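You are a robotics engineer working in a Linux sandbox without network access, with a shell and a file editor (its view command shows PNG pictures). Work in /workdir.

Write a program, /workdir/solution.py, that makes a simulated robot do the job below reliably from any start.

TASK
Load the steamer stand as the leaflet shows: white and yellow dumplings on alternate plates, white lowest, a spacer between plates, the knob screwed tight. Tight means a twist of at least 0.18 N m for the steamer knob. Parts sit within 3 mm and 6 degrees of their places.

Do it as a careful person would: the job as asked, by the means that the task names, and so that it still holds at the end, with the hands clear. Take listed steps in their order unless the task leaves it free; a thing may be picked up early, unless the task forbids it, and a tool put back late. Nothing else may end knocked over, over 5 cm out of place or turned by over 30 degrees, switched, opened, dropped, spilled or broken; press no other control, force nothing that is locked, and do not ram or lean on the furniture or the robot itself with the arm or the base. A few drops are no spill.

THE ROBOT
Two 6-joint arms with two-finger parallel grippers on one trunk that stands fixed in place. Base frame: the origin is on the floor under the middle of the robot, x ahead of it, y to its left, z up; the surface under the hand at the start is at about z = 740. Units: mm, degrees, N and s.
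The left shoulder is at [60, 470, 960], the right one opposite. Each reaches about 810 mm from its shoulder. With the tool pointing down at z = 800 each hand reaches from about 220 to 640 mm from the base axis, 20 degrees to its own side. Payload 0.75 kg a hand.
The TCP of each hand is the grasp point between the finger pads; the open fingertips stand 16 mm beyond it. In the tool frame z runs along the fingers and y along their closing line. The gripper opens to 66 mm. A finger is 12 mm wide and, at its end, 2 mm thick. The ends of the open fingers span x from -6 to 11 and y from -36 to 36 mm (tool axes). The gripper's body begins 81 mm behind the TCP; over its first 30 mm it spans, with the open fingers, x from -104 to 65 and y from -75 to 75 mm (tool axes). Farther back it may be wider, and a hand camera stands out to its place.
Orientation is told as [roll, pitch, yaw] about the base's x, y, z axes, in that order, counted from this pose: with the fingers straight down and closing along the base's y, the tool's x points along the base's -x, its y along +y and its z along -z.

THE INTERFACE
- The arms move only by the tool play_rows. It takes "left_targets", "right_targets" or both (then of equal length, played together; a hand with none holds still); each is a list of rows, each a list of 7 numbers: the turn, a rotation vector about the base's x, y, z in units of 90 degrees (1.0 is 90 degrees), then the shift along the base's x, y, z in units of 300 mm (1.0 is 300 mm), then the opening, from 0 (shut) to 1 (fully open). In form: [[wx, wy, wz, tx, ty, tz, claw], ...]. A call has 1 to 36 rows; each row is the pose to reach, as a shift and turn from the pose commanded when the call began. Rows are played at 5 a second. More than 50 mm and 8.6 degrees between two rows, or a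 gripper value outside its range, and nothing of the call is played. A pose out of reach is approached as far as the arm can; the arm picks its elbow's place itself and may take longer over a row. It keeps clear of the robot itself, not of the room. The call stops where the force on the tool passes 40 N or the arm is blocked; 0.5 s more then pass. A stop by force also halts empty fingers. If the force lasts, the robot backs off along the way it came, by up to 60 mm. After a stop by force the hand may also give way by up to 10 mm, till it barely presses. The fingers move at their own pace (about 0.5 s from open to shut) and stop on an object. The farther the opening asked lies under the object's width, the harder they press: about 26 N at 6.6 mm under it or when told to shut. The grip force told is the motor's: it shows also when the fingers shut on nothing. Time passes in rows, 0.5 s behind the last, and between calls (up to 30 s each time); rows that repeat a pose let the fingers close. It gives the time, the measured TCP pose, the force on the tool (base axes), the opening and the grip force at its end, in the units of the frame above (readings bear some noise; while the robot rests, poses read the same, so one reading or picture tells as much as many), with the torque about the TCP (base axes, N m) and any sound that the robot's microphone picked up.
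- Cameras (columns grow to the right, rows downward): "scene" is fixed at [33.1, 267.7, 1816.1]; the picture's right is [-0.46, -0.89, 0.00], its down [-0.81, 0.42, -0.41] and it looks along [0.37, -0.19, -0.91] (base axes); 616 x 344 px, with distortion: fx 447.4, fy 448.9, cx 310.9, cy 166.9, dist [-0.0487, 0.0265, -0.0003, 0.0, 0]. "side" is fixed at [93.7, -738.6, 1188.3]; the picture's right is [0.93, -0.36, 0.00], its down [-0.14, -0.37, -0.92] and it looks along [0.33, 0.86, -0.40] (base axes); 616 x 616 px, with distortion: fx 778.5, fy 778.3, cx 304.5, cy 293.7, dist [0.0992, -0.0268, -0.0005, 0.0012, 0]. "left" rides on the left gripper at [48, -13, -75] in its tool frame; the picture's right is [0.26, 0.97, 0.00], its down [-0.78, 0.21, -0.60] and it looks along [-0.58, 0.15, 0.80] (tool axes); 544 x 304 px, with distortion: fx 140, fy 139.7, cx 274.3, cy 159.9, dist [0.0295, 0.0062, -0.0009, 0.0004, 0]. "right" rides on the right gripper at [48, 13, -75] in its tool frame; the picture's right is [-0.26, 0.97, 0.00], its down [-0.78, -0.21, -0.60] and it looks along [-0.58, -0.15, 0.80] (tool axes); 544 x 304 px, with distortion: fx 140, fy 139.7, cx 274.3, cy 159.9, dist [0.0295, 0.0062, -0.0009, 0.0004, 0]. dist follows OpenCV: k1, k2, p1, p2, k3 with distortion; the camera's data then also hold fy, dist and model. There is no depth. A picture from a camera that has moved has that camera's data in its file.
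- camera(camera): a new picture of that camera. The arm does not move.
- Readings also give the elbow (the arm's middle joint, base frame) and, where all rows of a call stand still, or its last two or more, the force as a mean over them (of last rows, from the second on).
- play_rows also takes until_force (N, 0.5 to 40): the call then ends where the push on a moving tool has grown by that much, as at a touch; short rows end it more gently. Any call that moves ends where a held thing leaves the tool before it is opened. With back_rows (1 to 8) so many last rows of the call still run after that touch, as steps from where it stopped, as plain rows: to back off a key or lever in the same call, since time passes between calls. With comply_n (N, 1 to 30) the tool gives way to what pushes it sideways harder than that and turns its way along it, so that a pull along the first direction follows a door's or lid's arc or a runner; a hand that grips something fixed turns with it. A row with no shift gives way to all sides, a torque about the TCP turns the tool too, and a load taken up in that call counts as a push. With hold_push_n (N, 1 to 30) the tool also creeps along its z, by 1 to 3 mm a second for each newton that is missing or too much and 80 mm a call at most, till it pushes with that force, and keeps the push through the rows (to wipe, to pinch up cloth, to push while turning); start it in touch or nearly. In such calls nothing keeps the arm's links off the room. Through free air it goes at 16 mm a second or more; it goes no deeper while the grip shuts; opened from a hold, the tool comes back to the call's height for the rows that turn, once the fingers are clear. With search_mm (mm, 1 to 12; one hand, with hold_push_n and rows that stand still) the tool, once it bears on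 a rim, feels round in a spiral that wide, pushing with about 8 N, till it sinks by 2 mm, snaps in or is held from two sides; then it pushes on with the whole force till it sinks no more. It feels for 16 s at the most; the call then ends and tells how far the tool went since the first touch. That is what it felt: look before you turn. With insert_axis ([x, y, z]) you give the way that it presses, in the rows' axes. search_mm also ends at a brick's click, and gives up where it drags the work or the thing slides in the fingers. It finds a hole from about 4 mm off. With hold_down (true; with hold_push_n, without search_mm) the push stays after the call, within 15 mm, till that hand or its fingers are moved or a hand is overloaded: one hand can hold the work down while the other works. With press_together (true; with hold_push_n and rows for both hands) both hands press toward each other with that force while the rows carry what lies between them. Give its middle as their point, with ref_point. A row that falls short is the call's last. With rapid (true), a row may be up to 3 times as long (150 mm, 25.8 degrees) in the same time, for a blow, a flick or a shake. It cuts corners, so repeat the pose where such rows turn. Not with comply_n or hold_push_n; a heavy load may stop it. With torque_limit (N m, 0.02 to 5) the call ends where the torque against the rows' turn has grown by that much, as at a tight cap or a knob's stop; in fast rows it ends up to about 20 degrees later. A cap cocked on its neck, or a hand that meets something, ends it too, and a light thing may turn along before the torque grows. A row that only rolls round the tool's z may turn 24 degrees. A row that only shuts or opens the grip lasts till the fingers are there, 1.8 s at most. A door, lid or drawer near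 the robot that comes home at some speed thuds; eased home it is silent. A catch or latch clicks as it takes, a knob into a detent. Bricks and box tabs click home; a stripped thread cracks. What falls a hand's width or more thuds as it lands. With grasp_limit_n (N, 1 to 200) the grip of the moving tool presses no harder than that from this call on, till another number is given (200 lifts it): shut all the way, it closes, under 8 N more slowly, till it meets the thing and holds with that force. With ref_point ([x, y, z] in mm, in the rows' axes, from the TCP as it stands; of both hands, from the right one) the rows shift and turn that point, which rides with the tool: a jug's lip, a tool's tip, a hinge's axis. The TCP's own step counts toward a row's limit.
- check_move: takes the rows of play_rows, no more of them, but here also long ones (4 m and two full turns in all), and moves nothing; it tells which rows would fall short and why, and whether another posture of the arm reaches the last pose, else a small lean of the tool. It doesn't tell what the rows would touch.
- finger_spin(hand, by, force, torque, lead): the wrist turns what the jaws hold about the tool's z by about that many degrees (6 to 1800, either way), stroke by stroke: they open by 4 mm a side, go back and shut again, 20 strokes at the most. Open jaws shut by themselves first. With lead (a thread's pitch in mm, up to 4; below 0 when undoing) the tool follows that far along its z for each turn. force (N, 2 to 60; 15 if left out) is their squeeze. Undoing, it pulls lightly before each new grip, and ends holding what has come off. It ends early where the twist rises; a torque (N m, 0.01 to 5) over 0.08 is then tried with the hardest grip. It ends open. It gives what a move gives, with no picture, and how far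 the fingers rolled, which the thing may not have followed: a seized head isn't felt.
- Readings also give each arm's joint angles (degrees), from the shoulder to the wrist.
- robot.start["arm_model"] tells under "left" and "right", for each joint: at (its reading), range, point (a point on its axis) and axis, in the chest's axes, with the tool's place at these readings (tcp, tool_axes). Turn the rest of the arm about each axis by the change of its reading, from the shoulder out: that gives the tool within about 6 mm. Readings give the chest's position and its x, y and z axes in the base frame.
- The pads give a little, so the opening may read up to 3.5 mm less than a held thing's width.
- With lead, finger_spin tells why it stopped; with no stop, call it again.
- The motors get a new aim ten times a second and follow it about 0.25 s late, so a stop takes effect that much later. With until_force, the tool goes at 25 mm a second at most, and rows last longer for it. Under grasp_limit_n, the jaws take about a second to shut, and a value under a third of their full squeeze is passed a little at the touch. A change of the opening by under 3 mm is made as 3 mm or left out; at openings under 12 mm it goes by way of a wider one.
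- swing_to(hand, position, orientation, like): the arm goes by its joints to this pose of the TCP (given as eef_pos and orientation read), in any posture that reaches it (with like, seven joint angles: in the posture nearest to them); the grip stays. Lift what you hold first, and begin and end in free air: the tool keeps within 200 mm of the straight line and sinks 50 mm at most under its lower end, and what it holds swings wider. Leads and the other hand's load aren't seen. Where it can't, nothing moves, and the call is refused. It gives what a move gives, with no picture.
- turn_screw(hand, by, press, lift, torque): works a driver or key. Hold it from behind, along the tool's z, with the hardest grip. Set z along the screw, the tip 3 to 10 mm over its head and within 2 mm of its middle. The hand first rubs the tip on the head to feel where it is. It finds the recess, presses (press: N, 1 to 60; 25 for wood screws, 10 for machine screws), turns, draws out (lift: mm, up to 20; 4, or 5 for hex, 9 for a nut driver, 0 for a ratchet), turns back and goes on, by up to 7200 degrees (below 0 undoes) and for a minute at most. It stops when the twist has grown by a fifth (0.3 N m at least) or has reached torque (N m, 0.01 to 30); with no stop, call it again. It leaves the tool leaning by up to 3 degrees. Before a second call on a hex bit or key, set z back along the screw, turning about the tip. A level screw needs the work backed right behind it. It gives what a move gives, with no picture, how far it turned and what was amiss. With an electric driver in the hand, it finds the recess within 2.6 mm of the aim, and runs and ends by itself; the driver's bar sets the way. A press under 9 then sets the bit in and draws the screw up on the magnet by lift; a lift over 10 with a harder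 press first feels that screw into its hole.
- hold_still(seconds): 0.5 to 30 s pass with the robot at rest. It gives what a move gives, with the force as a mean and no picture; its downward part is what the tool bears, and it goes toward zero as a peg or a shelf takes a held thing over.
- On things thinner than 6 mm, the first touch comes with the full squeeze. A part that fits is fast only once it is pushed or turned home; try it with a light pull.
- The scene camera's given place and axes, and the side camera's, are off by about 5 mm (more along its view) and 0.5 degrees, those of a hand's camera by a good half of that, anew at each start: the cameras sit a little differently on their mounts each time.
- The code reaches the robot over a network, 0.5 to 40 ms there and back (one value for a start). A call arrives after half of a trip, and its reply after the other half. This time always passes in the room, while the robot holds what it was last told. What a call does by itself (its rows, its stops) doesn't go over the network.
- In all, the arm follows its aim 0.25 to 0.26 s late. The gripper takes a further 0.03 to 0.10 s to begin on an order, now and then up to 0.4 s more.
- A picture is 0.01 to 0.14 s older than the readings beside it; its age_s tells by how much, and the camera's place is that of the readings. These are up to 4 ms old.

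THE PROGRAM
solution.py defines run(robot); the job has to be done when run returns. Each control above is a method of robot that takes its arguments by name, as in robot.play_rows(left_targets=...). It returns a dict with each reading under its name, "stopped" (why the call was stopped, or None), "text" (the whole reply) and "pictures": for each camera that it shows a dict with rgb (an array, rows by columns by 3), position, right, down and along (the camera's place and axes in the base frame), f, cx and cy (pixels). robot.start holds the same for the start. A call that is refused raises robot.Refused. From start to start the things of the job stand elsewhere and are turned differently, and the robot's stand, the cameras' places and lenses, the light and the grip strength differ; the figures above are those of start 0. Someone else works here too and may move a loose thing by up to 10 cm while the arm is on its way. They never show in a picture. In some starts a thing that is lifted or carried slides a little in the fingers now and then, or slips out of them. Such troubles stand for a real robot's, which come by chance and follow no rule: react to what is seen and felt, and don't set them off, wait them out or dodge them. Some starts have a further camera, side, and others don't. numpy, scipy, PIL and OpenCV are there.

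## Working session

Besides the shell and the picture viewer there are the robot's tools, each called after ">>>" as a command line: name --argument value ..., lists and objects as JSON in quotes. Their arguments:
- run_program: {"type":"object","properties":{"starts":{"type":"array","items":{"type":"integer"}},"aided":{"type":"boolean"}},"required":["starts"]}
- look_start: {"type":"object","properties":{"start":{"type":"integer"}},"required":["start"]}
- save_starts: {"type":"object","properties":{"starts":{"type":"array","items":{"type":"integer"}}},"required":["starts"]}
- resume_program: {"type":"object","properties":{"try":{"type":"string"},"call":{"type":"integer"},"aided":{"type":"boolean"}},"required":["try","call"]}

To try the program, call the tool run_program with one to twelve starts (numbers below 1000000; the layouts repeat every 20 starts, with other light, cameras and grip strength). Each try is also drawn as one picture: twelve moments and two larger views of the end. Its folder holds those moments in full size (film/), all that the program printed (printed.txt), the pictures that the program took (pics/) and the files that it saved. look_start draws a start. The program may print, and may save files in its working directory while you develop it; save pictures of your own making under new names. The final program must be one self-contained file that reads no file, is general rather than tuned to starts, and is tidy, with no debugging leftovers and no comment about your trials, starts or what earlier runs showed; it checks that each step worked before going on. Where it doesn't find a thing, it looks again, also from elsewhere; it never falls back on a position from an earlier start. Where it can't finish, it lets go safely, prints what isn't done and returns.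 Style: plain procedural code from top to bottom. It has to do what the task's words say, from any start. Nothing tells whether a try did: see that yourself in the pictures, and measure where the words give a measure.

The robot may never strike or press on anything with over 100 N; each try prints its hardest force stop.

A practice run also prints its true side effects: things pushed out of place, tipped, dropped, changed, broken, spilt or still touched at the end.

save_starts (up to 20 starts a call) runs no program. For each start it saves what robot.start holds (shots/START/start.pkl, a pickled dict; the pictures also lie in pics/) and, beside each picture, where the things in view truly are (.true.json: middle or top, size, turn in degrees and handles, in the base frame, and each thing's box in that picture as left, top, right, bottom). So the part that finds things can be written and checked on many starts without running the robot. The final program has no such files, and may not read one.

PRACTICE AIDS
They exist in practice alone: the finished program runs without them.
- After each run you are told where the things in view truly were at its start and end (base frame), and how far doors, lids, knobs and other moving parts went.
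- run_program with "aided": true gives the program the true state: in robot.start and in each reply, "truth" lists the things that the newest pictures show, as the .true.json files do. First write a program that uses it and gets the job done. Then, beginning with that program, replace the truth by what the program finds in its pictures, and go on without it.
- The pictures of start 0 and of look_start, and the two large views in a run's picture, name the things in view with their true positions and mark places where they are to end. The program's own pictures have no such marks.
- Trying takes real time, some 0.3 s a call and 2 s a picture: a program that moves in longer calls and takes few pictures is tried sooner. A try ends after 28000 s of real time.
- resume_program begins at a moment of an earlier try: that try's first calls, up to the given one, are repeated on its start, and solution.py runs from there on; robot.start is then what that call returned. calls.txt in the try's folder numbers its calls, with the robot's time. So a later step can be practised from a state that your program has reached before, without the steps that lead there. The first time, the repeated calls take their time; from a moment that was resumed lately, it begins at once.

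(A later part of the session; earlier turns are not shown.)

```bash
cd /workdir; ls; ls src dev runs; cat src/p0_head.py src/p1_geom.py
```

```text
dev
lib0.py
pics
runs
shots
solution.py
src
start0
v
dev:
a1.pkl
a1.py
a2.pkl
a2.py
a3.py
a4.py
a5.py
a6.py
a7.py
b1.py
b2.py
b3.py
base.py
e1.py
e2.py
e3.py
err0.pkl
lib0.py
off.py
ok_left.npy
ok_right.npy
vis0.py

runs:
002_start1
003_start0
004_start0
005_start0

src:
p0_head.py
p1_geom.py
p2_vision.py
p3_find.py
"""Load the dumpling steamer as its leaflet shows.

The arms first calibrate themselves on the plates. Every part is then found in
a hand camera, taken, measured in the fingers, put in its place and looked at
again. Lengths are in mm, angles in degrees, poses are 4 x 4 matrices in the
base frame, and the pose of a part is that of the middle of its foot.
"""
import cv2
import numpy as np
from scipy.ndimage import map_coordinates, maximum_filter
from scipy.spatial.transform import Rotation

# The robot.
HANDS = ("left", "right")
SIDE = {"left": 1, "right": -1}
OTHER = {"left": "right", "right": "left"}
UPPER_ARM, FOREARM, WRIST_TO_TCP = 305.9, 300.0, 199.7
FULL_OPENING = 66.0
JOINT_LOW = np.array([-120, -70, 26, -165, 14, -170])
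JOINT_HIGH = np.array([120, 64, 166, 165, 120, 170])
DEAD_BAND = np.array([0.14, 1.08, 0.5, 0.3, 0.36, 0.3])
PLATFORM_EDGE, PLATFORM_TOP = 177.0, 835.0

# The parts. A profile lists (radius, height) from the foot to the top.
TABLE = 740.0
TRAY_FLOOR = 3.6
PLATE_FLAT, PLATE_TOP, PLATE_RADIUS = 14.0, 29.0, 75.5
WELL_OFFSET, WELL_RADIUS, WELL_FLOOR = 43.0, 26.6, 6.7
ROD_TOP = 173.0
DUMPLING = [(10, 0), (14.5, 4), (16.6, 10), (16.4, 16), (12.5, 22), (5, 27), (2.5, 29), (1, 31)]
PROFILE = {
    "stand": [(66, 0), (66, 7.3), (10, 7.3), (10, 15), (4, 15), (4, 165), (3.2, 165), (3.2, ROD_TOP)],
    "spacer": [(9, 0), (9, 20)],
    "knob": [(9, 0), (9, 11), (13.5, 21), (13.5, 32.5), (12.5, 34)],
    "white": DUMPLING,
    "yellow": DUMPLING,
}
BORES = {"spacer": [(4.8, 20, 1), (4.8, 0, -1)]}
COUNT = {"plate": 4, "stand": 1, "yellow": 6, "white": 6, "spacer": 3, "knob": 1}
MIDDLE = {"plate": PLATE_FLAT, "stand": 6, "yellow": 13, "white": 13, "spacer": 10, "knob": 26}
RADIUS = {"plate": PLATE_RADIUS, "stand": 66, "yellow": 17, "white": 17, "spacer": 9, "knob": 13.5}
GOLDEN = ("spacer", "yellow")
UP = np.array([0.0, 0.0, 1.0])

# What is known at the moment: the robot, its arms, the calibration, the parts.
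STATE = {}


# ---------------------------------------------------------------- geometry

def turn(vector):
    return Rotation.from_rotvec(np.array(vector, float), degrees=True).as_matrix()


def turn_vector(matrix):
    return Rotation.from_matrix(matrix).as_rotvec(degrees=True)


def about(axis, angle):
    """Rotation matrices about the x (0), y (1) or z (2) axis."""
    angle = np.radians(angle)
    i, j = (axis + 1) % 3, (axis + 2) % 3
    matrix = np.zeros(np.shape(angle) + (3, 3))
    matrix[..., axis, axis] = 1
    matrix[..., i, i] = matrix[..., j, j] = np.cos(angle)
    matrix[..., j, i] = np.sin(angle)
    matrix[..., i, j] = -np.sin(angle)
    return matrix


def frame(position, rotation=np.eye(3)):
    position = np.asarray(position, float)
    pose = np.zeros(np.broadcast_shapes(position.shape[:-1], rotation.shape[:-2]) + (4, 4))
    pose[..., :3, :3] = rotation
    pose[..., :3, 3] = position
    pose[..., 3, 3] = 1
    return pose


def apply(pose, points):
    return np.asarray(points, float) @ pose[:3, :3].T + pose[:3, 3]


def shifted(pose, shift):
    return frame(pose[..., :3, 3] + shift, pose[..., :3, :3])


def nudged(pose, change):
    """The pose shifted by change[:3] and turned about its origin by change[3:6]."""
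    return frame(pose[:3, 3] + change[:3], turn(change[3:6]) @ pose[:3, :3])


def length(vectors):
    return np.linalg.norm(vectors, axis=-1)


def unit(vectors):
    return vectors / (length(vectors)[..., None] + 1e-12)


def bearing(vector):
    return np.degrees(np.arctan2(vector[..., 1], vector[..., 0]))


def toward(angle):
    return about(2, angle)[..., 0]


def wrapped(angle, period=360):
    return (angle + period / 2) % period - period / 2


def lean(pose):
    return np.degrees(np.arccos(np.clip(pose[2, 2], -1, 1)))


def apart(pose, other):
    """Level distance between two poses."""
    return length(pose[..., :2, 3] - other[..., :2, 3])


def grid(reach, step):
    """A square of level shifts, as rows by columns by 3."""
    ticks = np.arange(-(reach // step), reach // step + 1) * step
    return np.stack(np.meshgrid(ticks, ticks, [0.0], indexing="ij"), -1)[:, :, 0]


# -------------------------------------------------------------- kinematics

def shoulder(hand):
    return np.array([60.0, 470.0 * SIDE[hand], 960.0])


def elbow(hand, joints):
    upper_arm = about(2, -SIDE[hand] * joints[..., 0]) @ about(1, joints[..., 1] - 78.75)
    return shoulder(hand) + UPPER_ARM * upper_arm[..., 0]


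def forward(hand, joints):
    """The tool pose that the robot reads at these joint angles."""
    side = SIDE[hand]
    forearm = about(2, -side * joints[..., 0]) @ about(1, joints[..., 1] + joints[..., 2] - 90)
    tool = (forearm @ about(0, -side * joints[..., 3]) @ about(1, joints[..., 4])
            @ about(0, -side * joints[..., 5]) @ about(1, 90))
    wrist = elbow(hand, joints) + FOREARM * forearm[..., 0]
    return frame(wrist + WRIST_TO_TCP * tool[..., 2], tool)


def inverse(hand, pose):
    """Joint angles for a read tool pose; out of reach, the elbow comes out straight."""
    wrist = pose[..., :3, 3] - WRIST_TO_TCP * pose[..., :3, 2] - shoulder(hand)
    span = length(wrist)
    rise = np.degrees(np.arcsin(wrist[..., 2] / span))
    excess = UPPER_ARM ** 2 - FOREARM ** 2
    upper = rise + np.degrees(np.arccos(np.clip((span + excess / span) / 2 / UPPER_ARM, -1, 1)))
    lower = rise - np.degrees(np.arccos(np.clip((span - excess / span) / 2 / FOREARM, -1, 1)))
    rest = about(1, lower) @ about(2, -bearing(wrist)) @ pose[..., :3, :3] @ about(1, -90)
    twist = np.degrees(np.arctan2(rest[..., 1, 0], -rest[..., 2, 0]))
    bend = np.degrees(np.arccos(np.clip(rest[..., 0, 0], -1, 1)))
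    roll = np.degrees(np.arctan2(rest[..., 0, 1], rest[..., 0, 2]))
    side = SIDE[hand]
    return np.stack([-side * bearing(wrist), 78.75 - upper, 11.25 + upper - lower,
                     -side * twist, bend, -side * roll], -1)


def base_error(hand, errors):
    return nudged(frame(shoulder(hand)), errors[12:18]) @ frame(-shoulder(hand))


def tool_pose(hand, joints=None):
    """Where the tool truly is, at these joint readings or at the present ones."""
    errors = STATE["errors"][hand]
    joints = STATE[hand]["joints"] if joints is None else joints
    return base_error(hand, errors) @ forward(hand, joints + errors[:6])


def joints_for(hand, pose):
    """The joint readings at which the tool truly has this pose."""
    errors = STATE["errors"][hand]
    return inverse(hand, np.linalg.inv(base_error(hand, errors)) @ pose) - errors[:6]


def joint_margin(joints):
    return np.minimum(joints - JOINT_LOW, JOINT_HIGH - joints).min(-1)


def attitude(heading, tilt):
    """Tool axes with the camera's side facing heading and the fingers leaning that way."""
    return about(2, heading) @ about(1, -np.asarray(tilt)) @ about(0, 180)


def camera_pose(view, errors):
    """Where a camera truly was. The errors are those of joints, mount and arm base."""
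    name = view["camera"]
    if name not in HANDS:
        return nudged(view["read"], errors)
    mount = view["mount"] @ nudged(np.eye(4), errors[6:12])
    return base_error(name, errors) @ forward(name, view["joints"] + errors[:6]) @ mount
```

```bash
cd /workdir; cat src/p2_vision.py src/p3_find.py
```

```text
# ---------------------------------------------------------------- pictures

def look(camera):
    """A new picture, with its camera's data and the channels that parts are found in."""
    picture = STATE["robot"].camera(camera=camera)["pictures"][camera]
    axes = np.array([picture["right"], picture["down"], picture["along"]], float).T
    rgb = np.asarray(picture["rgb"], np.float32)
    view = {"camera": camera,
            "read": frame(picture["position"], turn(turn_vector(axes))),
            "focal": np.array([picture["f"], picture.get("fy", picture["f"])], float),
            "centre": np.array([picture["cx"], picture["cy"]], float) - 0.5,
            "distortion": np.array(picture.get("dist", np.zeros(5)), float),
            "free": np.pad(np.ones(np.subtract(rgb.shape[:2], 4), np.float32), 2)}
    if camera in HANDS:
        arm = STATE[camera]
        arm["mounts"].append(np.linalg.inv(forward(camera, arm["joints"])) @ view["read"])
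        mount = np.median(arm["mounts"][:9], axis=0)
        view["mount"] = frame(mount[:3, 3], turn(turn_vector(mount[:3, :3])))
        view["joints"] = inverse(camera, view["read"] @ np.linalg.inv(view["mount"]))
    view["pose"] = camera_pose(view, STATE["errors"][camera])
    if camera in HANDS:
        hide_fingers(view)
    brightness = rgb.mean(2)
    plain = rgb[(brightness > 50) & (rgb.max(2) < 240) & (np.ptp(rgb, axis=2) < 0.35 * brightness)]
    if len(plain) > 100:
        rgb = rgb / np.median(plain / plain.mean(1, keepdims=True), axis=0)
    view["grey"] = cv2.GaussianBlur(brightness, (0, 0), 0.6)
    gold = np.minimum(rgb[..., 0], 2.5 * rgb[..., 1] - rgb[..., 0]) - rgb[..., 2]
    view["gold"] = cv2.GaussianBlur(gold, (0, 0), 0.6)
    view["gain"] = 8 / np.sqrt(cv2.GaussianBlur(brightness, (0, 0), 2.0) + 5)
    return view


def project(view, points):
    local = (np.asarray(points, float) - view["pose"][:3, 3]) @ view["pose"][:3, :3]
    x, y = np.moveaxis(local[..., :2] / np.maximum(local[..., 2:], 1.0), -1, 0)
    k1, k2, p1, p2, k3 = view["distortion"]
    r2 = np.minimum(x * x + y * y, 6.0)
    gain = 1 + r2 * (k1 + r2 * (k2 + r2 * k3)) + np.clip(2 * (p1 * y + p2 * x), -0.1, 0.1)
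    return np.stack([x * gain + p2 * r2, y * gain + p1 * r2], -1) * view["focal"] + view["centre"]


def sample(image, pixels):
    return map_coordinates(image, [pixels[..., 1], pixels[..., 0]], order=1)


def hide(view, points):
    """Leave the outline of these points out of all searches in this view."""
    pixels = np.clip(project(view, points), -3000, 3000).round().astype(np.int32)
    hull = cv2.convexHull(pixels)
    cv2.fillConvexPoly(view["free"], hull, 0)
    cv2.polylines(view["free"], [hull], True, 0, 2)


def hide_fingers(view):
    hand = view["camera"]
    tool = tool_pose(hand, view["joints"])
    # Sections of a finger: z, its span in x, its span in y beyond the half opening.
    sections = [(16, (-4, 8.5), (0.5, 3)), (-12, (-14, 15), (1, 12)), (-38, (-23, 22), (2, 22)),
                (-47, (-27, 28), (2, 25)), (-58, (-27, 27), (3, 26)), (-76, (-17, 16), (3, 26))]
    for side in (-1, 1):
        corners = [[(x, side * (STATE[hand]["width"] / 2 + y), z) for x in xs for y in ys]
                   for z, xs, ys in sections]
        for lower, upper in zip(corners, corners[1:]):
            hide(view, apply(tool, lower + upper))


# ------------------------------------------------------ outlines of the parts

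def ring(centre, radius, count):
    """Points of a level circle: rows of place, tangent and outward direction."""
    out = toward(np.arange(count) * 360 / count)
    return np.stack([np.add(centre, radius * out), np.cross(UP, out), out], 1)


def well_centres():
    return WELL_OFFSET * toward(np.array([0, 120, 240]))


def steam_holes():
    return np.array([radius * toward(middle + aside) + PLATE_FLAT * UP for middle in (60, 180, 300)
                     for radius, aside in ((48, 0), (61, -8), (61, 8))])


def silhouette(profile, eye):
    """The visible outline of a turned solid, seen from eye in the solid's own frame."""
    corners = np.array([(0, profile[0][1]), *profile, (0, profile[-1][1])], float)
    normals = unit(np.diff(corners, axis=0)[:, ::-1] * [1, -1])
    pieces = []
    for i in range(1, len(corners) - 1):
        radius, height = corners[i]
        points = ring(height * UP, radius, int(np.clip(4 * radius, 20, 72)))
        sight = eye - points[:, 0]
        sight = np.stack([(sight * points[:, 2]).sum(1), sight[:, 2]], 1)
        pieces.append(points[(sight @ normals[i - 1] > 0) != (sight @ normals[i] > 0)])
        if normals[i, 0] < 0.05:
            continue
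        cosine = (radius + (height - eye[2]) * normals[i, 1] / normals[i, 0]) / (length(eye[:2]) + 1e-6)
        if abs(cosine) < 1:
            for sign in (-1, 1):
                out = toward(bearing(eye) + sign * np.degrees(np.arccos(cosine)))
                start, end = [r * out + h * UP for r, h in corners[i:i + 2]]
                count = int(round(length(np.cross(end - start, unit(eye - start))) / 1.5))
                line = [[start + (end - start) * (k + 0.5) / count, unit(end - start), out]
                        for k in range(count)]
                pieces.append(np.reshape(line, (-1, 3, 3)))
    points = np.concatenate(pieces)
    steps = np.arange(1.5, 30, 1.5)[:, None, None]
    ray = points[:, 0] + steps * unit(eye - points[:, 0])
    inside = np.interp(ray[..., 2], corners[1:-1, 1], corners[1:-1, 0], 0, 0) - length(ray[..., :2])
    return points[inside.max(0) < 0.15]


def outline(kind, pose, view):
    """Points on the edges that a part shows: places, pixels and outward normals in the picture."""
    if kind == "plate":
        points = np.concatenate([ring((PLATE_FLAT - 0.8) * UP, PLATE_RADIUS, 36)]
                                + [ring(c + PLATE_FLAT * UP, WELL_RADIUS, 30) for c in well_centres()])
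    else:
        eye = apply(np.linalg.inv(pose), view["pose"][:3, 3])
        bores = [ring(height * UP, -radius, 36) for radius, height, facing in BORES.get(kind, [])
                 if facing * unit(eye - height * UP)[2] > 0.4]
        points = np.concatenate([silhouette(PROFILE[kind], eye)] + bores)
    places = apply(pose, points[:, 0])
    pixels = project(view, places)
    along = project(view, places + 0.1 * points[:, 1] @ pose[:3, :3].T) - pixels
    out = project(view, places + 0.1 * points[:, 2] @ pose[:3, :3].T) - pixels
    normals = unit(along[:, ::-1] * [1, -1])
    return places, pixels, normals * np.where((normals * out).sum(1) < 0, -1, 1)[:, None]


def edge_strength(view, kind, pixels, normals):
    """How sharply the picture changes across these points, in the way that this kind would."""
    image = view["gold" if kind in GOLDEN else "grey"]
    step = sample(image, pixels - 0.7 * normals) - sample(image, pixels + 0.7 * normals)
    return step if kind in GOLDEN else -step if kind == "knob" else abs(step)


def match(view, kind, pose, shifts, most=70):
    """From 0 to 1, how well the picture shows the part's outline at each of these shifts."""
    places, _, normals = outline(kind, pose, view)
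    keep = np.unique(np.linspace(0, len(places) - 1, most).astype(int))
    pixels = project(view, places[keep] + shifts[..., None, :])
    across = np.maximum(edge_strength(view, kind, pixels, normals[keep]), 0)
    along = edge_strength(view, kind, pixels, normals[keep, ::-1] * [1, -1])
    free = sample(view["free"], pixels)
    noise = (5.0 if kind in (*GOLDEN, "knob") else 2.5) / (sample(view["gain"], pixels) + 0.01)
    votes = free * (across ** 2 - along ** 2) / (across ** 2 + along ** 2 + noise ** 2)
    return votes.sum(-1) / np.maximum(free.sum(-1), 0.55 * len(keep))


def pixel_slopes(view, places, origin):
    """How the pixels of these points move as their part shifts and turns: n by 2 by 6."""
    moves = np.concatenate([np.broadcast_to(np.eye(3)[:, None], (3,) + places.shape),
                            np.radians(np.cross(np.eye(3)[:, None], places - origin))])
    return np.moveaxis(project(view, places + 0.01 * moves) - project(view, places), 0, -1) / 0.01


def edge_offsets(view, kind, pose, reach):
    """Equations from the edges found within reach of the outline, and how many were sought."""
    places, pixels, normals = outline(kind, pose, view)
    steps = np.arange(-reach, reach + 0.01, 0.1)
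    probes = pixels[:, None] + steps[:, None] * normals[:, None]
    strength = edge_strength(view, kind, probes, normals[:, None])
    strength *= sample(view["gain"], pixels)[:, None]
    strength = cv2.GaussianBlur(strength, (13, 1), 3, borderType=cv2.BORDER_REPLICATE)
    peaks = np.zeros_like(strength)
    middle = strength[:, 1:-1]
    peaks[:, 1:-1] = middle * (middle >= strength[:, :-2]) * (middle >= strength[:, 2:])
    peaks *= (sample(view["free"], probes) > 0.99) * (1 - 0.6 * (steps / reach) ** 2)
    sought = sample(view["free"], pixels) > 0.99
    found = sought & (peaks.max(1) > 2.5)
    slopes = np.einsum("ni,nij->nj", normals, pixel_slopes(view, places, pose[:3, 3]))
    weights = np.minimum(peaks.max(1) / 10, 1)
    rows = np.c_[slopes, np.ones(len(places)), steps[peaks.argmax(1)], weights]
    return rows[found], sought.sum()


def hole_offsets(view, pose, reach):
    """Equations from a plate's steam holes."""
    if "spots" not in view:
        view["spots"] = (cv2.GaussianBlur(view["grey"], (0, 0), 2.0) - view["grey"]) * view["gain"]
    places = apply(pose, steam_holes())
    shifts = grid(reach + 0.5, 0.25)[..., :2].reshape(-1, 2)
    rows = []
    for pixel, slopes in zip(project(view, places), pixel_slopes(view, places, pose[:3, 3])):
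        depth = sample(view["spots"], pixel + shifts)
        if depth.max() < 3 or sample(view["free"], pixel + shifts).min() < 0.99:
            continue
        core = np.maximum(depth - 0.6 * depth.max(), 0)
        core *= length(shifts - shifts[depth.argmax()]) < 2
        rows.append(np.c_[slopes, np.zeros(2), core @ shifts / core.sum(), np.full(2, 6.0)])
    return np.reshape(rows, (-1, 9))


def fit(views, kind, guess, spread, reaches=(3, 2, 1.5, 1.5)):
    """Fit a part's outline to the views; spread tells how far the guess may be off (6 values).

    Gives the pose, the share of the outline that was met, the number of points
    sought and the information matrix of the pose.
    """
    prior = np.diag(1 / (np.append(spread, 0.3) + 1e-4) ** 2)
    change = np.zeros(7)
    for reach in reaches:
        pose = nudged(guess, change)
        found = [edge_offsets(view, kind, pose, reach) for view in views]
        edges = np.concatenate([rows for rows, _ in found])
        holes = [hole_offsets(view, pose, reach) for view in views if kind == "plate"]
        rows = np.concatenate([edges] + holes)
        slopes, offsets = rows[:, :7], rows[:, 7] + rows[:, :6] @ change[:6]
        for scale in (reach, reach / 2, reach / 3, reach / 4):
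            weights = 2 * rows[:, 8] / (1 + ((offsets - slopes @ change) / scale) ** 2)
            information = slopes.T @ (slopes * weights[:, None])
            change = np.linalg.solve(information + prior, slopes.T @ (weights * offsets))
    sought = sum(count for _, count in found)
    met = (abs(offsets - slopes @ change)[:len(edges)] < 0.7).sum()
    swell = np.outer(information[6, :6], information[6, :6]) / (information + prior)[6, 6]
    return {"kind": kind, "pose": nudged(guess, change), "share": met / max(sought, 12),
            "sought": sought, "information": information[:6, :6] - swell}


# ----------------------------------------------------------- finding parts

def middle(part):
    return apply(part["pose"], MIDDLE[part["kind"]] * UP)


def round_filter(image, step, inner, outer, turns=0):
    """The mean of a top view over a ring; with turns, weighted by the direction round it."""
    shifts = grid(outer + step, step)
    kernel = np.clip(np.minimum(length(shifts) - inner, outer - length(shifts)) / step + 0.5, 0, 1)
    kernel = kernel / kernel.sum() * np.exp(1j * turns * np.radians(bearing(shifts)))
    return sum(cv2.filter2D(half(image).astype(np.float32), -1, half(kernel).astype(np.float32))
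               for half in ((np.real, np.imag) if turns else (np.real,)))


def likely_spots(view, kind, centre, reach, count):
    """The places round centre, at its height, that look most like this kind from above."""
    step = 2.0
    places = centre + grid(reach + RADIUS[kind] + 20, step)
    pixels = project(view, places)
    free = sample(view["free"], pixels) * (unit(view["pose"][:3, 3] - places)[..., 2] > 0.5)
    top = sample(view["gold" if kind in GOLDEN else "grey"], pixels)
    yaws = np.zeros(top.shape)
    if kind in GOLDEN or kind == "knob":
        top = -np.log(top + 10) if kind == "knob" else top / (sample(view["grey"], pixels) + 40)
        inner, outer = [round_filter(top * free, step, *band) / (round_filter(free, step, *band) + 1e-3)
                        for band in ((-2, 0.85 * RADIUS[kind]), (RADIUS[kind] + 7, RADIUS[kind] + 15))]
        score = (inner - outer) * (round_filter(free, step, -2, RADIUS[kind] + 10) > 0.6)
    else:
        along_x, along_y = np.gradient(cv2.GaussianBlur(top, (0, 0), 0.6))
        slope = (along_x + 1j * along_y) * sample(view["gain"], pixels)
        edges = cv2.erode(free, np.ones((3, 3))) * slope ** 2 / (abs(slope) ** 2 + 2)
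        score = round_filter(edges, step, RADIUS[kind] - 2, RADIUS[kind] + 3, 2)
    if kind == "plate":
        wells = round_filter(edges, step, WELL_RADIUS - 2, WELL_RADIUS + 2, 2)
        turned = [sum(np.roll(wells, tuple(-np.round(c[:2] / step).astype(int)), (0, 1))
                      for c in well_centres() @ about(2, yaw).T) for yaw in range(0, 120, 4)]
        score, yaws = (score + np.max(turned, 0)) / 4, 4.0 * np.argmax(turned, 0)
    peaks = (score == maximum_filter(score, int(RADIUS[kind]) | 1)) & (score > 0.13)
    peaks &= abs(places - centre).max(-1) <= reach
    order = np.argsort(-score[peaks])[:count]
    return list(zip(places[peaks][order], yaws[peaks][order], score[peaks][order]))


def resting_poses(kind, place, yaw):
    """The ways in which a part whose middle would stand at this place may rest."""
    poses = [frame(place - MIDDLE[kind] * UP, about(2, yaw))]
    if kind in ("knob", "spacer"):
        place = place + (RADIUS[kind] - MIDDLE[kind]) * UP
        for heading in range(0, 360 if kind == "knob" else 180, 20):
            foot = place - 0.55 * PROFILE[kind][-1][1] * toward(heading)
            poses.append(frame(foot, about(2, heading) @ about(1, 90)))
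    return poses


def best_fit(views, kind, poses, reach, height_spread=0.3):
    """Search round each of these poses and fit the best ones; gives a fit with its score."""
    pixel = length(views[0]["pose"][:3, 3] - poses[0][:3, 3]) / views[0]["focal"][0]
    shifts = grid(reach, np.clip(pixel, 1.0, 1.5)).reshape(-1, 3)
    scores = np.array([sum(match(view, kind, pose, shifts) for view in views) for pose in poses])
    fits = []
    for k in {0, *np.argsort(-scores.max(1))[:3]}:
        yaw_spread = 8 if kind == "plate" or lean(poses[k]) > 45 else 0
        found = fit(views, kind, shifted(poses[k], shifts[scores[k].argmax()]),
                    [4, 4, height_spread, 0, 0, yaw_spread], (2, 1.5, 1.5))
        found["score"] = np.mean([match(view, kind, found["pose"], np.zeros(3), 200) for view in views])
        fits.append(found)
    return max(fits, key=lambda found: found["score"] + 0.3 * found["share"])


def detect(view, kind, centre, reach, count, floor=None):
    """Parts of one kind that rest within reach of centre, the most convincing first."""
    if floor is None:
        floor = TABLE + (TRAY_FLOOR if kind in ("white", "yellow") else 0)
    centre = np.array([centre[0], centre[1], floor + MIDDLE[kind]])
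    parts = []
    for place, yaw, likeness in likely_spots(view, kind, centre, reach, count):
        found = best_fit([view], kind, resting_poses(kind, place, yaw), 9 if kind == "knob" else 6)
        patch = project(view, middle(found) + grid(6, 3))
        gold = sample(view["gold"], patch).mean() / (sample(view["grey"], patch).mean() + 40)
        if found["score"] > 0.3 and (gold > 0.17) == (kind in GOLDEN):
            parts.append(dict(found, likeness=likeness))
    return sorted(parts, key=lambda part: -part["score"] - part["likeness"])
```

```bash
cd /workdir; cat dev/off.py dev/lib0.py dev/base.py dev/b2.py dev/b3.py; cat dev/a3.py
```

```text
"""offline helpers: load the sources, replay recorded pictures"""
import pickle, glob, numpy as np, cv2, types, json
np.set_printoptions(suppress=True,precision=2,linewidth=200)
for f in sorted(glob.glob('/workdir/src/p*.py')): exec(compile(open(f).read(),f,'exec'))
def fake_init():
    STATE.clear()
    STATE['errors']={'left':np.zeros(18),'right':np.zeros(18),'scene':np.zeros(6),'side':np.zeros(6)}
    for h in HANDS: STATE[h]={'mounts':[],'holds':None}
    STATE['parts']=[]; STATE['sightings']=[]; STATE['marks']=[]
def fake_look(r,cam):
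    for h in HANDS:
        STATE[h]['joints']=inverse(h,frame(r[h+'_eef_pos'],Rotation.from_euler('xyz',r[h+'_orientation'],degrees=True).as_matrix()@about(1,180)))
        STATE[h]['width']=r[h+'_grip_width']
    STATE['robot']=types.SimpleNamespace(camera=lambda camera:r)
    v=look(cam); v['raw']=r['pictures'][cam]['rgb']; return v
def overlay(v,items,centre=None,half=40,size=400,gamma=.8):
    if centre is None: centre=outline(*items[0],v)[1].mean(0)
    Z=size/2/half; M=np.array([[1/Z,0,centre[0]-half],[0,1/Z,centre[1]-half]])
    im=cv2.warpAffine(v['raw'],M,(size,size),flags=cv2.INTER_CUBIC|cv2.WARP_INVERSE_MAP); im=(255*(im/255.)**gamma).astype(np.uint8)
    fr=cv2.warpAffine(v['free'],M,(size,size),flags=cv2.INTER_LINEAR|cv2.WARP_INVERSE_MAP)
    im[fr<.5,2]=np.minimum(im[fr<.5,2].astype(int)+45,255)
    for k,p in items:
        for u in (outline(k,p,v)[1]-centre+half)*Z:
            if abs(u).max()<5000: cv2.circle(im,(int(round(u[0])),int(round(u[1]))),1,(255,0,0),-1)
    return im
def sheet(ims,n,name='v/a.png'):
    ims=list(ims)
    while len(ims)%n: ims.append(ims[0]*0)
    cv2.imwrite('/workdir/'+name,np.vstack([np.hstack(ims[i:i+n]) for i in range(0,len(ims),n)])[...,::-1])
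import pickle, json, glob, numpy as np, cv2
def load(s):
    return pickle.load(open(f'shots/{s}/start.pkl','rb'))
def truth(s):
    out=[]
    for f in glob.glob(f'shots/{s}/pics/*.true.json'):
        for t in json.load(open(f))['things']:
            if not any(o['name']==t['name'] and o['centre']==t['centre'] for o in out): out.append(t)
    return out
import numpy as np, cv2, pickle, time
from scipy.spatial.transform import Rotation as Rot
R0=np.diag([-1.,1,-1])
SIDE={'left':1,'right':-1}
L1,L2,L3=305.9,300.,199.7
def rot(v): return Rot.from_rotvec(np.radians(v)).as_matrix()
def rotvec(R): return np.degrees(Rot.from_matrix(R).as_rotvec())
def shoulder(h): return np.array([60.,470*SIDE[h],960])
def fk(h,q):
    s=SIDE[h]
    A=rot([0,0,-s*q[0]])
    E=shoulder(h)+A@rot([0,q[1]-78.75,0])@[L1,0,0]
    F=A@rot([0,q[1]+q[2]-90,0])
    W=E+F@[L2,0,0]
    T=F@rot([-s*q[3],0,0])@rot([0,q[4],0])@rot([-s*q[5],0,0])
    R=T@np.array([[0,0,1.],[0,1,0],[-1,0,0]])
    return W+L3*R[:,2],R
def ik(h,p,R):
    s=SIDE[h]
    W=p-L3*R[:,2]-shoulder(h)
    d=np.linalg.norm(W)
    if d>L1+L2-.5 or d<80: return None
    az=np.degrees(np.arctan2(W[1],W[0])); el=np.degrees(np.arcsin(W[2]/d))
    e1=el+np.degrees(np.arccos((L1**2+d*d-L2**2)/(2*L1*d)))
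    e2=el-np.degrees(np.arccos((L2**2+d*d-L1**2)/(2*L2*d)))
    F=rot([0,0,az])@rot([0,-e2,0])
    T=F.T@R@np.array([[0,0,1.],[0,1,0],[-1,0,0]]).T
    a,b,c=Rot.from_matrix(T).as_euler('XYX',degrees=True)
    return np.array([-s*az,78.75-e1,11.25+e1-e2,-s*a,b,-s*c])
def tool(heading,tilt):
    """camera side (tool x) faces heading; fingers lean toward heading by tilt"""
    return rot([0,0,heading+180])@rot([0,tilt,0])@R0
S={}
LOG=[]
def note(r,tag=''):
    S['r']=r
    LOG.append((tag,{k:v for k,v in r.items() if k not in('scene','side','left','right')},{h:(S[h][0].copy(),S[h][1].copy(),S[h][2]) for h in SIDE if h in S}))
    return r
def pose(h):
    r=S['r']
    return np.array(r[h+'_eef_pos']),Rot.from_euler('xyz',r[h+'_orientation'],degrees=True).as_matrix()@R0
def joints(h): return np.delete(np.array(S['r'][h+'_joint angles']),2)
def init(robot):
    S['robot']=robot; note(robot.start,'start')
    for h in SIDE: S[h]=[*pose(h),min(1,robot.start[h+'_grip_width']/66)]
def play(h,path,tag='',**kw):
    r=None
    for i in range(0,len(path),36):
        p0,Rc,g=S[h]
        rows=[[*(rotvec(R@Rc.T)/90),*((p-p0)/300),g] for p,R,g in path[i:i+36]]
        r=S['robot'].play_rows(**{h+'_targets':[[float(x) for x in w] for w in rows]},**kw)
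        S[h]=list(path[i:i+36][-1])
        note(r,tag)
        if r['stopped']:
            print('STOP',r['stopped']); S[h][:2]=pose(h); break
    return r
def line(h,p,R=None,g=None,step=25,hold=1,**kw):
    p0,Rc,g0=S[h]; R=Rc if R is None else R; g=g0 if g is None else g; p=np.array(p,float)
    w=rotvec(R@Rc.T); n=int(max(np.linalg.norm(p-p0)/step,np.linalg.norm(w)/7))+1
    return play(h,[(p0+(p-p0)*k/n,rot(w*k/n)@Rc,g) for k in range(1,n+1)]+[(p,R,g)]*hold,**kw)
def jmove(h,p,R,g=None,hold=1,**kw):
    p0,Rc,g0=S[h]; g=g0 if g is None else g
    q0=ik(h,p0,Rc); q1=ik(h,np.array(p,float),R)
    n=1
    while True:
        P=[fk(h,q0+(q1-q0)*k/n) for k in range(n+1)]
        if all(np.linalg.norm(a[0]-b[0])<35 and np.linalg.norm(rotvec(a[1]@b[1].T))<8.2 for a,b in zip(P,P[1:])): break
        n+=1
    return play(h,[(a,b,g) for a,b in P[1:]+[P[-1]]*hold],**kw)
def pic(c,tag=''):
    r=note(S['robot'].camera(camera=c),tag) ; return r['pictures'][c]
def err(h):
    p,R=pose(h); return (p-S[h][0]).round(1),rotvec(R@S[h][1].T).round(2),(joints(h)-ik(h,*S[h][:2])).round(2)
def save(): pickle.dump(LOG,open('log.pkl','wb'))
def pic(c,tag=''):
    r=S['robot'].camera(camera=c); note({**S['r'],**r},tag or c); return r['pictures'][c]
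class Cam: pass
def camof(p):
    return dict(t=np.array(p['position'],float),R=Rot.from_matrix(np.array([p['right'],p['down'],p['along']]).T).as_matrix(),
      K=np.array([[p['f'],0,p['cx']],[0,p.get('fy',p['f']),p['cy']],[0,0,1.]]),d=np.array(p.get('dist',np.zeros(5)),float),rgb=p['rgb'])
def project(c,P):
    X=(np.asarray(P,float)-c['t'])@c['R']; z=np.maximum(X[...,2],1e-3)
    x=X[...,0]/z; y=X[...,1]/z; r2=np.minimum(x*x+y*y,8); k1,k2,p1,p2,k3=c['d']
    f=1+k1*r2+k2*r2**2+k3*r2**3
    return np.stack([c['K'][0,0]*(x*f+2*p1*x*y+p2*(r2+2*x*x))+c['K'][0,2],c['K'][1,1]*(y*f+p1*(r2+2*y*y)+2*p2*x*y)+c['K'][1,2]],-1)
def rays(c,uv):
    uv=np.asarray(uv,float)
    xy=cv2.undistortPointsIter(uv.reshape(-1,1,2),c['K'],c['d'],None,None,(cv2.TERM_CRITERIA_COUNT,40,0)).reshape(-1,2)
    d=np.c_[xy,np.ones(len(xy))]@c['R'].T
    return (d/np.linalg.norm(d,axis=1)[:,None]).reshape(uv.shape[:-1]+(3,))
def onplane(c,uv,z,axis=2):
    d=rays(c,uv); return c['t']+d*((z-c['t'][axis])/d[...,axis])[...,None]
def topview(c,xy,half,z,res=1.):
    a=np.arange(-half,half+res/2,res); X,Y=np.meshgrid(xy[0]-a,xy[1]-a,indexing='ij')
    uv=project(c,np.stack([X,Y,np.full_like(X,z)],-1)).astype(np.float32)
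    return cv2.remap(c['rgb'],uv[...,0],uv[...,1],cv2.INTER_CUBIC)
from off import *
import sys
fake_init(); STATE['errors']=pickle.load(open('dev/err0.pkl','rb'))
L=pickle.load(open('runs/004_start0/log.pkl','rb'))
V=[fake_look(r,t) for t,r,c in L if t in HANDS]
for h in HANDS:
    M=np.array(STATE[h]['mounts']); print(h,M[:,:3,3].mean(0),M[:,:3,3].std(0),turn_vector(M[:,:3,:3]@M[0,:3,:3].T).std(0))
V=[fake_look(r,t) for t,r,c in L if t in HANDS]
pl=np.array([(266,275,0),(457,266,30),(258,474,49.85),(481.75,483,90.65)],float)
for v in V: v['f0']=v['focal'].copy(); v['c0']=v['centre'].copy(); v['d0']=v['distortion'].copy()
z=np.r_[STATE['errors']['left'],STATE['errors']['right'],pl.ravel(),np.zeros(4),np.zeros(12),0]; z0=z.copy()
def setv(z):
    for v in V:
        i=HANDS.index(v['camera']); e=z[18*i:18*i+18].copy(); q=v['joints']; T=forward(v['camera'],q)
        e[1]+=z[52+6*i]*(length((T[:3,3]-100*T[:3,2]-shoulder(v['camera']))[:2])-400)/200
        v['pose']=camera_pose(v,e); v['focal']=v['f0']*(1+z[48]/100); v['centre']=v['c0']+z[49:51]; v['distortion']=v['d0']+[z[51]/100,0,0,0,0]
    return [frame([x,y,TABLE],about(2,a)) for x,y,a in z[36:48].reshape(4,3)]
for intr in (0,1):
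  for it in range(3):
    P=setv(z); obs=[]
    for v in V:
        for k,T in enumerate(P):
            places,px,n=outline('plate',T,v)
            if unit(v['pose'][:3,3]-T[:3,3])[2]<.5 or sample(v['free'],px).mean()<.3: continue
            steps=np.arange(-1.5,1.51,.05); st=edge_strength(v,'plate',px[:,None]+steps[:,None]*n[:,None],n[:,None]); st=cv2.GaussianBlur(st,(25,1),6)
            a=st.argmax(1); g=(a>0)&(a<len(steps)-1)&(st.max(1)>4)&(sample(v['free'],px)>.99); g[:36]=False
            H=apply(T,steam_holes()); loc=[apply(np.linalg.inv(T),places[g])]; tg=[px[g]+steps[a[g],None]*n[g]]; nn=[n[g]]; sw=[np.ones(g.sum())]
            if 'spots' not in v: hole_offsets(v,T,1.5)
            sh=grid(2,.25)[...,:2].reshape(-1,2)
            for hl,u in zip(steam_holes(),project(v,H)):
                d=sample(v['spots'],u+sh)
                if d.max()<4 or sample(v['free'],u+sh).min()<.99: continue
                c=np.maximum(d-.6*d.max(),0); loc.append([hl,hl]); tg.append([u+c@sh/c.sum()]*2); nn.append(np.eye(2)*2.5); sw.append([0,0])
            obs.append((v,k,*map(np.concatenate,(loc,tg,nn,sw))))
    pr=1/np.r_[np.tile([1,1,1,4,2,2,3,3,3,.5,.5,.5,3,3,3,.6,.6,.6],2),np.tile([.3,.3,1],4),np.full(4,1 if intr else 1e-4),np.full(12,1 if intr else 1e-4),1]*.3
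    def f(z):
        P=setv(z); return np.concatenate([((project(v,apply(P[k],loc))-tg)*nn).sum(1)+sw*z[-1] for v,k,loc,tg,nn,sw in obs]+[pr*(z-np.r_[np.zeros(36),z0[36:]])])
    r=f(z); J=np.stack([(f(z+1e-3*e)-r)/1e-3 for e in np.eye(len(z))],1); dz=0*z
    for k in range(6):
        w=1/(1+((r+J@dz)/.4)**2); w[-len(z):]=1; dz=-np.linalg.solve(J.T@(J*w[:,None]),J.T@(w*r))
    z=z+dz; r=f(z)[:-len(z)]; sw=np.concatenate([o[5] for o in obs])
  print('edge',1.5*np.median(abs(r[sw>0])),'dot',1.5*np.median(abs(r[sw==0]))/2.5,len(obs)); print(z[:18]); print(z[18:36]); print(z[36:48],z[48:52],z[[52,58,-1]])
  setv(z)
  def near(P,n):
    return [v for v in sorted(V,key=lambda v:length(v['pose'][:3,3]-P)) if 30<project(v,P)[0]<514 and 20<project(v,P)[1] and sample(v['free'],project(v,P)[None])[0]>.5][:n]
  PROFILE['hub']=[(9,28.9),(9,29)]; PROFILE['wb']=[(16,0),(16,.01)]; PROFILE['tip']=[(3.2,0),(3.2,.01)]; PROFILE['base']=[(66,0),(66,.01)]; PROFILE['bore']=[(4.8,0),(4.8,.01)]
  for kind,P in [('spacer',(286,122,740)),('spacer',(308,-52,740)),('bore',(286,122,760)),('bore',(457,266,769)),('knob',(233,-46,740)),('yellow',(437,-223,744)),('white',(404,-151,744)),('stand',(384,64,740)),('hub',(457,266,740)),('wb',(309,275,746.5)),('tip',(384,64,913)),('base',(384,64,746))]:
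    vs=near(np.array(P,float),14)
    f=fit(vs,kind,frame(P),[5,5,5,0,0,0],(2,1.5,1.5,1.5)); print(kind,f['pose'][:3,3],round(f['share'],2),'single',np.std([fit([v],kind,f['pose'],[5,5,0,0,0,0],(1.5,1.5))['pose'][:2,3] for v in vs],0))
from off import *
from lib0 import *
import time
ims=[]
for s in range(20):
    fake_init(); d=load(s); T=truth(s); v=fake_look(d,'scene'); t=time.time(); print('==',s)
    for kind in COUNT:
        D=detect(v,kind,(450,0),650,COUNT[kind]+(24 if kind in('white','spacer') else 8))
        tr=np.array([t['centre'][:2] for t in T if kind in t['name']]).reshape(-1,2)
        o=[]
        for p in D[:COUNT[kind]+3]:
            m=middle(p); hit=len(tr) and length(tr-m[:2]).min()<25
            o.append(f"{'*' if hit else '(%d,%d)'%tuple(m[:2])}{p['score']:.2f}/{p['likeness']:.2f}{'L' if lean(p['pose'])>45 else ''}".replace('0.','.'))
        if s%3==1: print(' ',kind,' '.join(o))
print(time.time()-t)
from vis0 import *
out,X,pl,geo=pickle.load(open('dev/a2.pkl','rb'))
def chain(h,q):
    s=SIDE[h]; A=rot([0,0,-s*q[0]]); Sh=shoulder(h); E=Sh+A@rot([0,q[1]-78.75,0])@[L1,0,0]; F=A@rot([0,q[1]+q[2]-90,0]); W=E+F@[L2,0,0]
    G=F@rot([-s*q[3],0,0]); p,R=fk(h,q)
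    return np.array([Sh,Sh,E,W,W,W]),np.array([[0,0,-s],A[:,1],A[:,1],-s*F[:,0],G[:,1],-s*R[:,2]]),p,R
def grav(h,q):
    P,A,p,R=chain(h,q)
    ms=[(.8,P[1]+.68*(P[2]-P[1]),1),(.8,P[2]+.58*(P[3]-P[2]),2),(.85,P[3]+95*R[:,2]-10*R[:,0],5)]
    return np.array([sum(m*9.81e-3*np.cross(c-P[j],[0,0,-1])@A[j] for m,c,k in ms if k>=j) for j in range(6)])
if __name__=='__main__':
  for h in SIDE:
    D=[]
    for (hh,r,f),x in zip(out,X):
        if hh!=h: continue
        S['r']=r; p,R=pose(h); c=camof(r['pictures'][h]); q=ik(h,p,R); d=moved(c,x)
        D.append((q,R.T@(c['t']-p),R.T@c['R'],d['t'],d['R'],grav(h,q)))
    print(np.mean([d[1] for d in D],0),np.std([d[1] for d in D],0),np.mean([rotvec(d[2]) for d in D],0))
    def f(z):
        o=[]
        for q,tc,Rc,t,Rw,g in D:
            p,R=fk(h,q+z[:6]+z[12:18]*g+z[24:30]*np.tanh(g/.03)); B=rot(z[21:24]); p=shoulder(h)+B@(p-shoulder(h))+z[18:21]; R=B@R
            o.append(np.r_[p+R@(tc+z[6:9])-t,3*rotvec(R@rot(z[9:12])@Rc@Rw.T)])
        return np.array(o)
    for name,on in (('off+cam',[1,1,0,0,0]),('+sag',[1,1,1,0,0]),('+base',[1,1,1,1,0]),('sag+lash',[1,1,1,0,1]),('all',[1,1,1,1,1])):
        on=np.repeat(on,6); s=least_squares(lambda z:np.r_[f(z*on).ravel(),z*.1],np.zeros(30),loss='soft_l1')
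        print(h,name,f(s.x*on).std(0)); print(s.x.reshape(5,6)[on[::6]>0])
```

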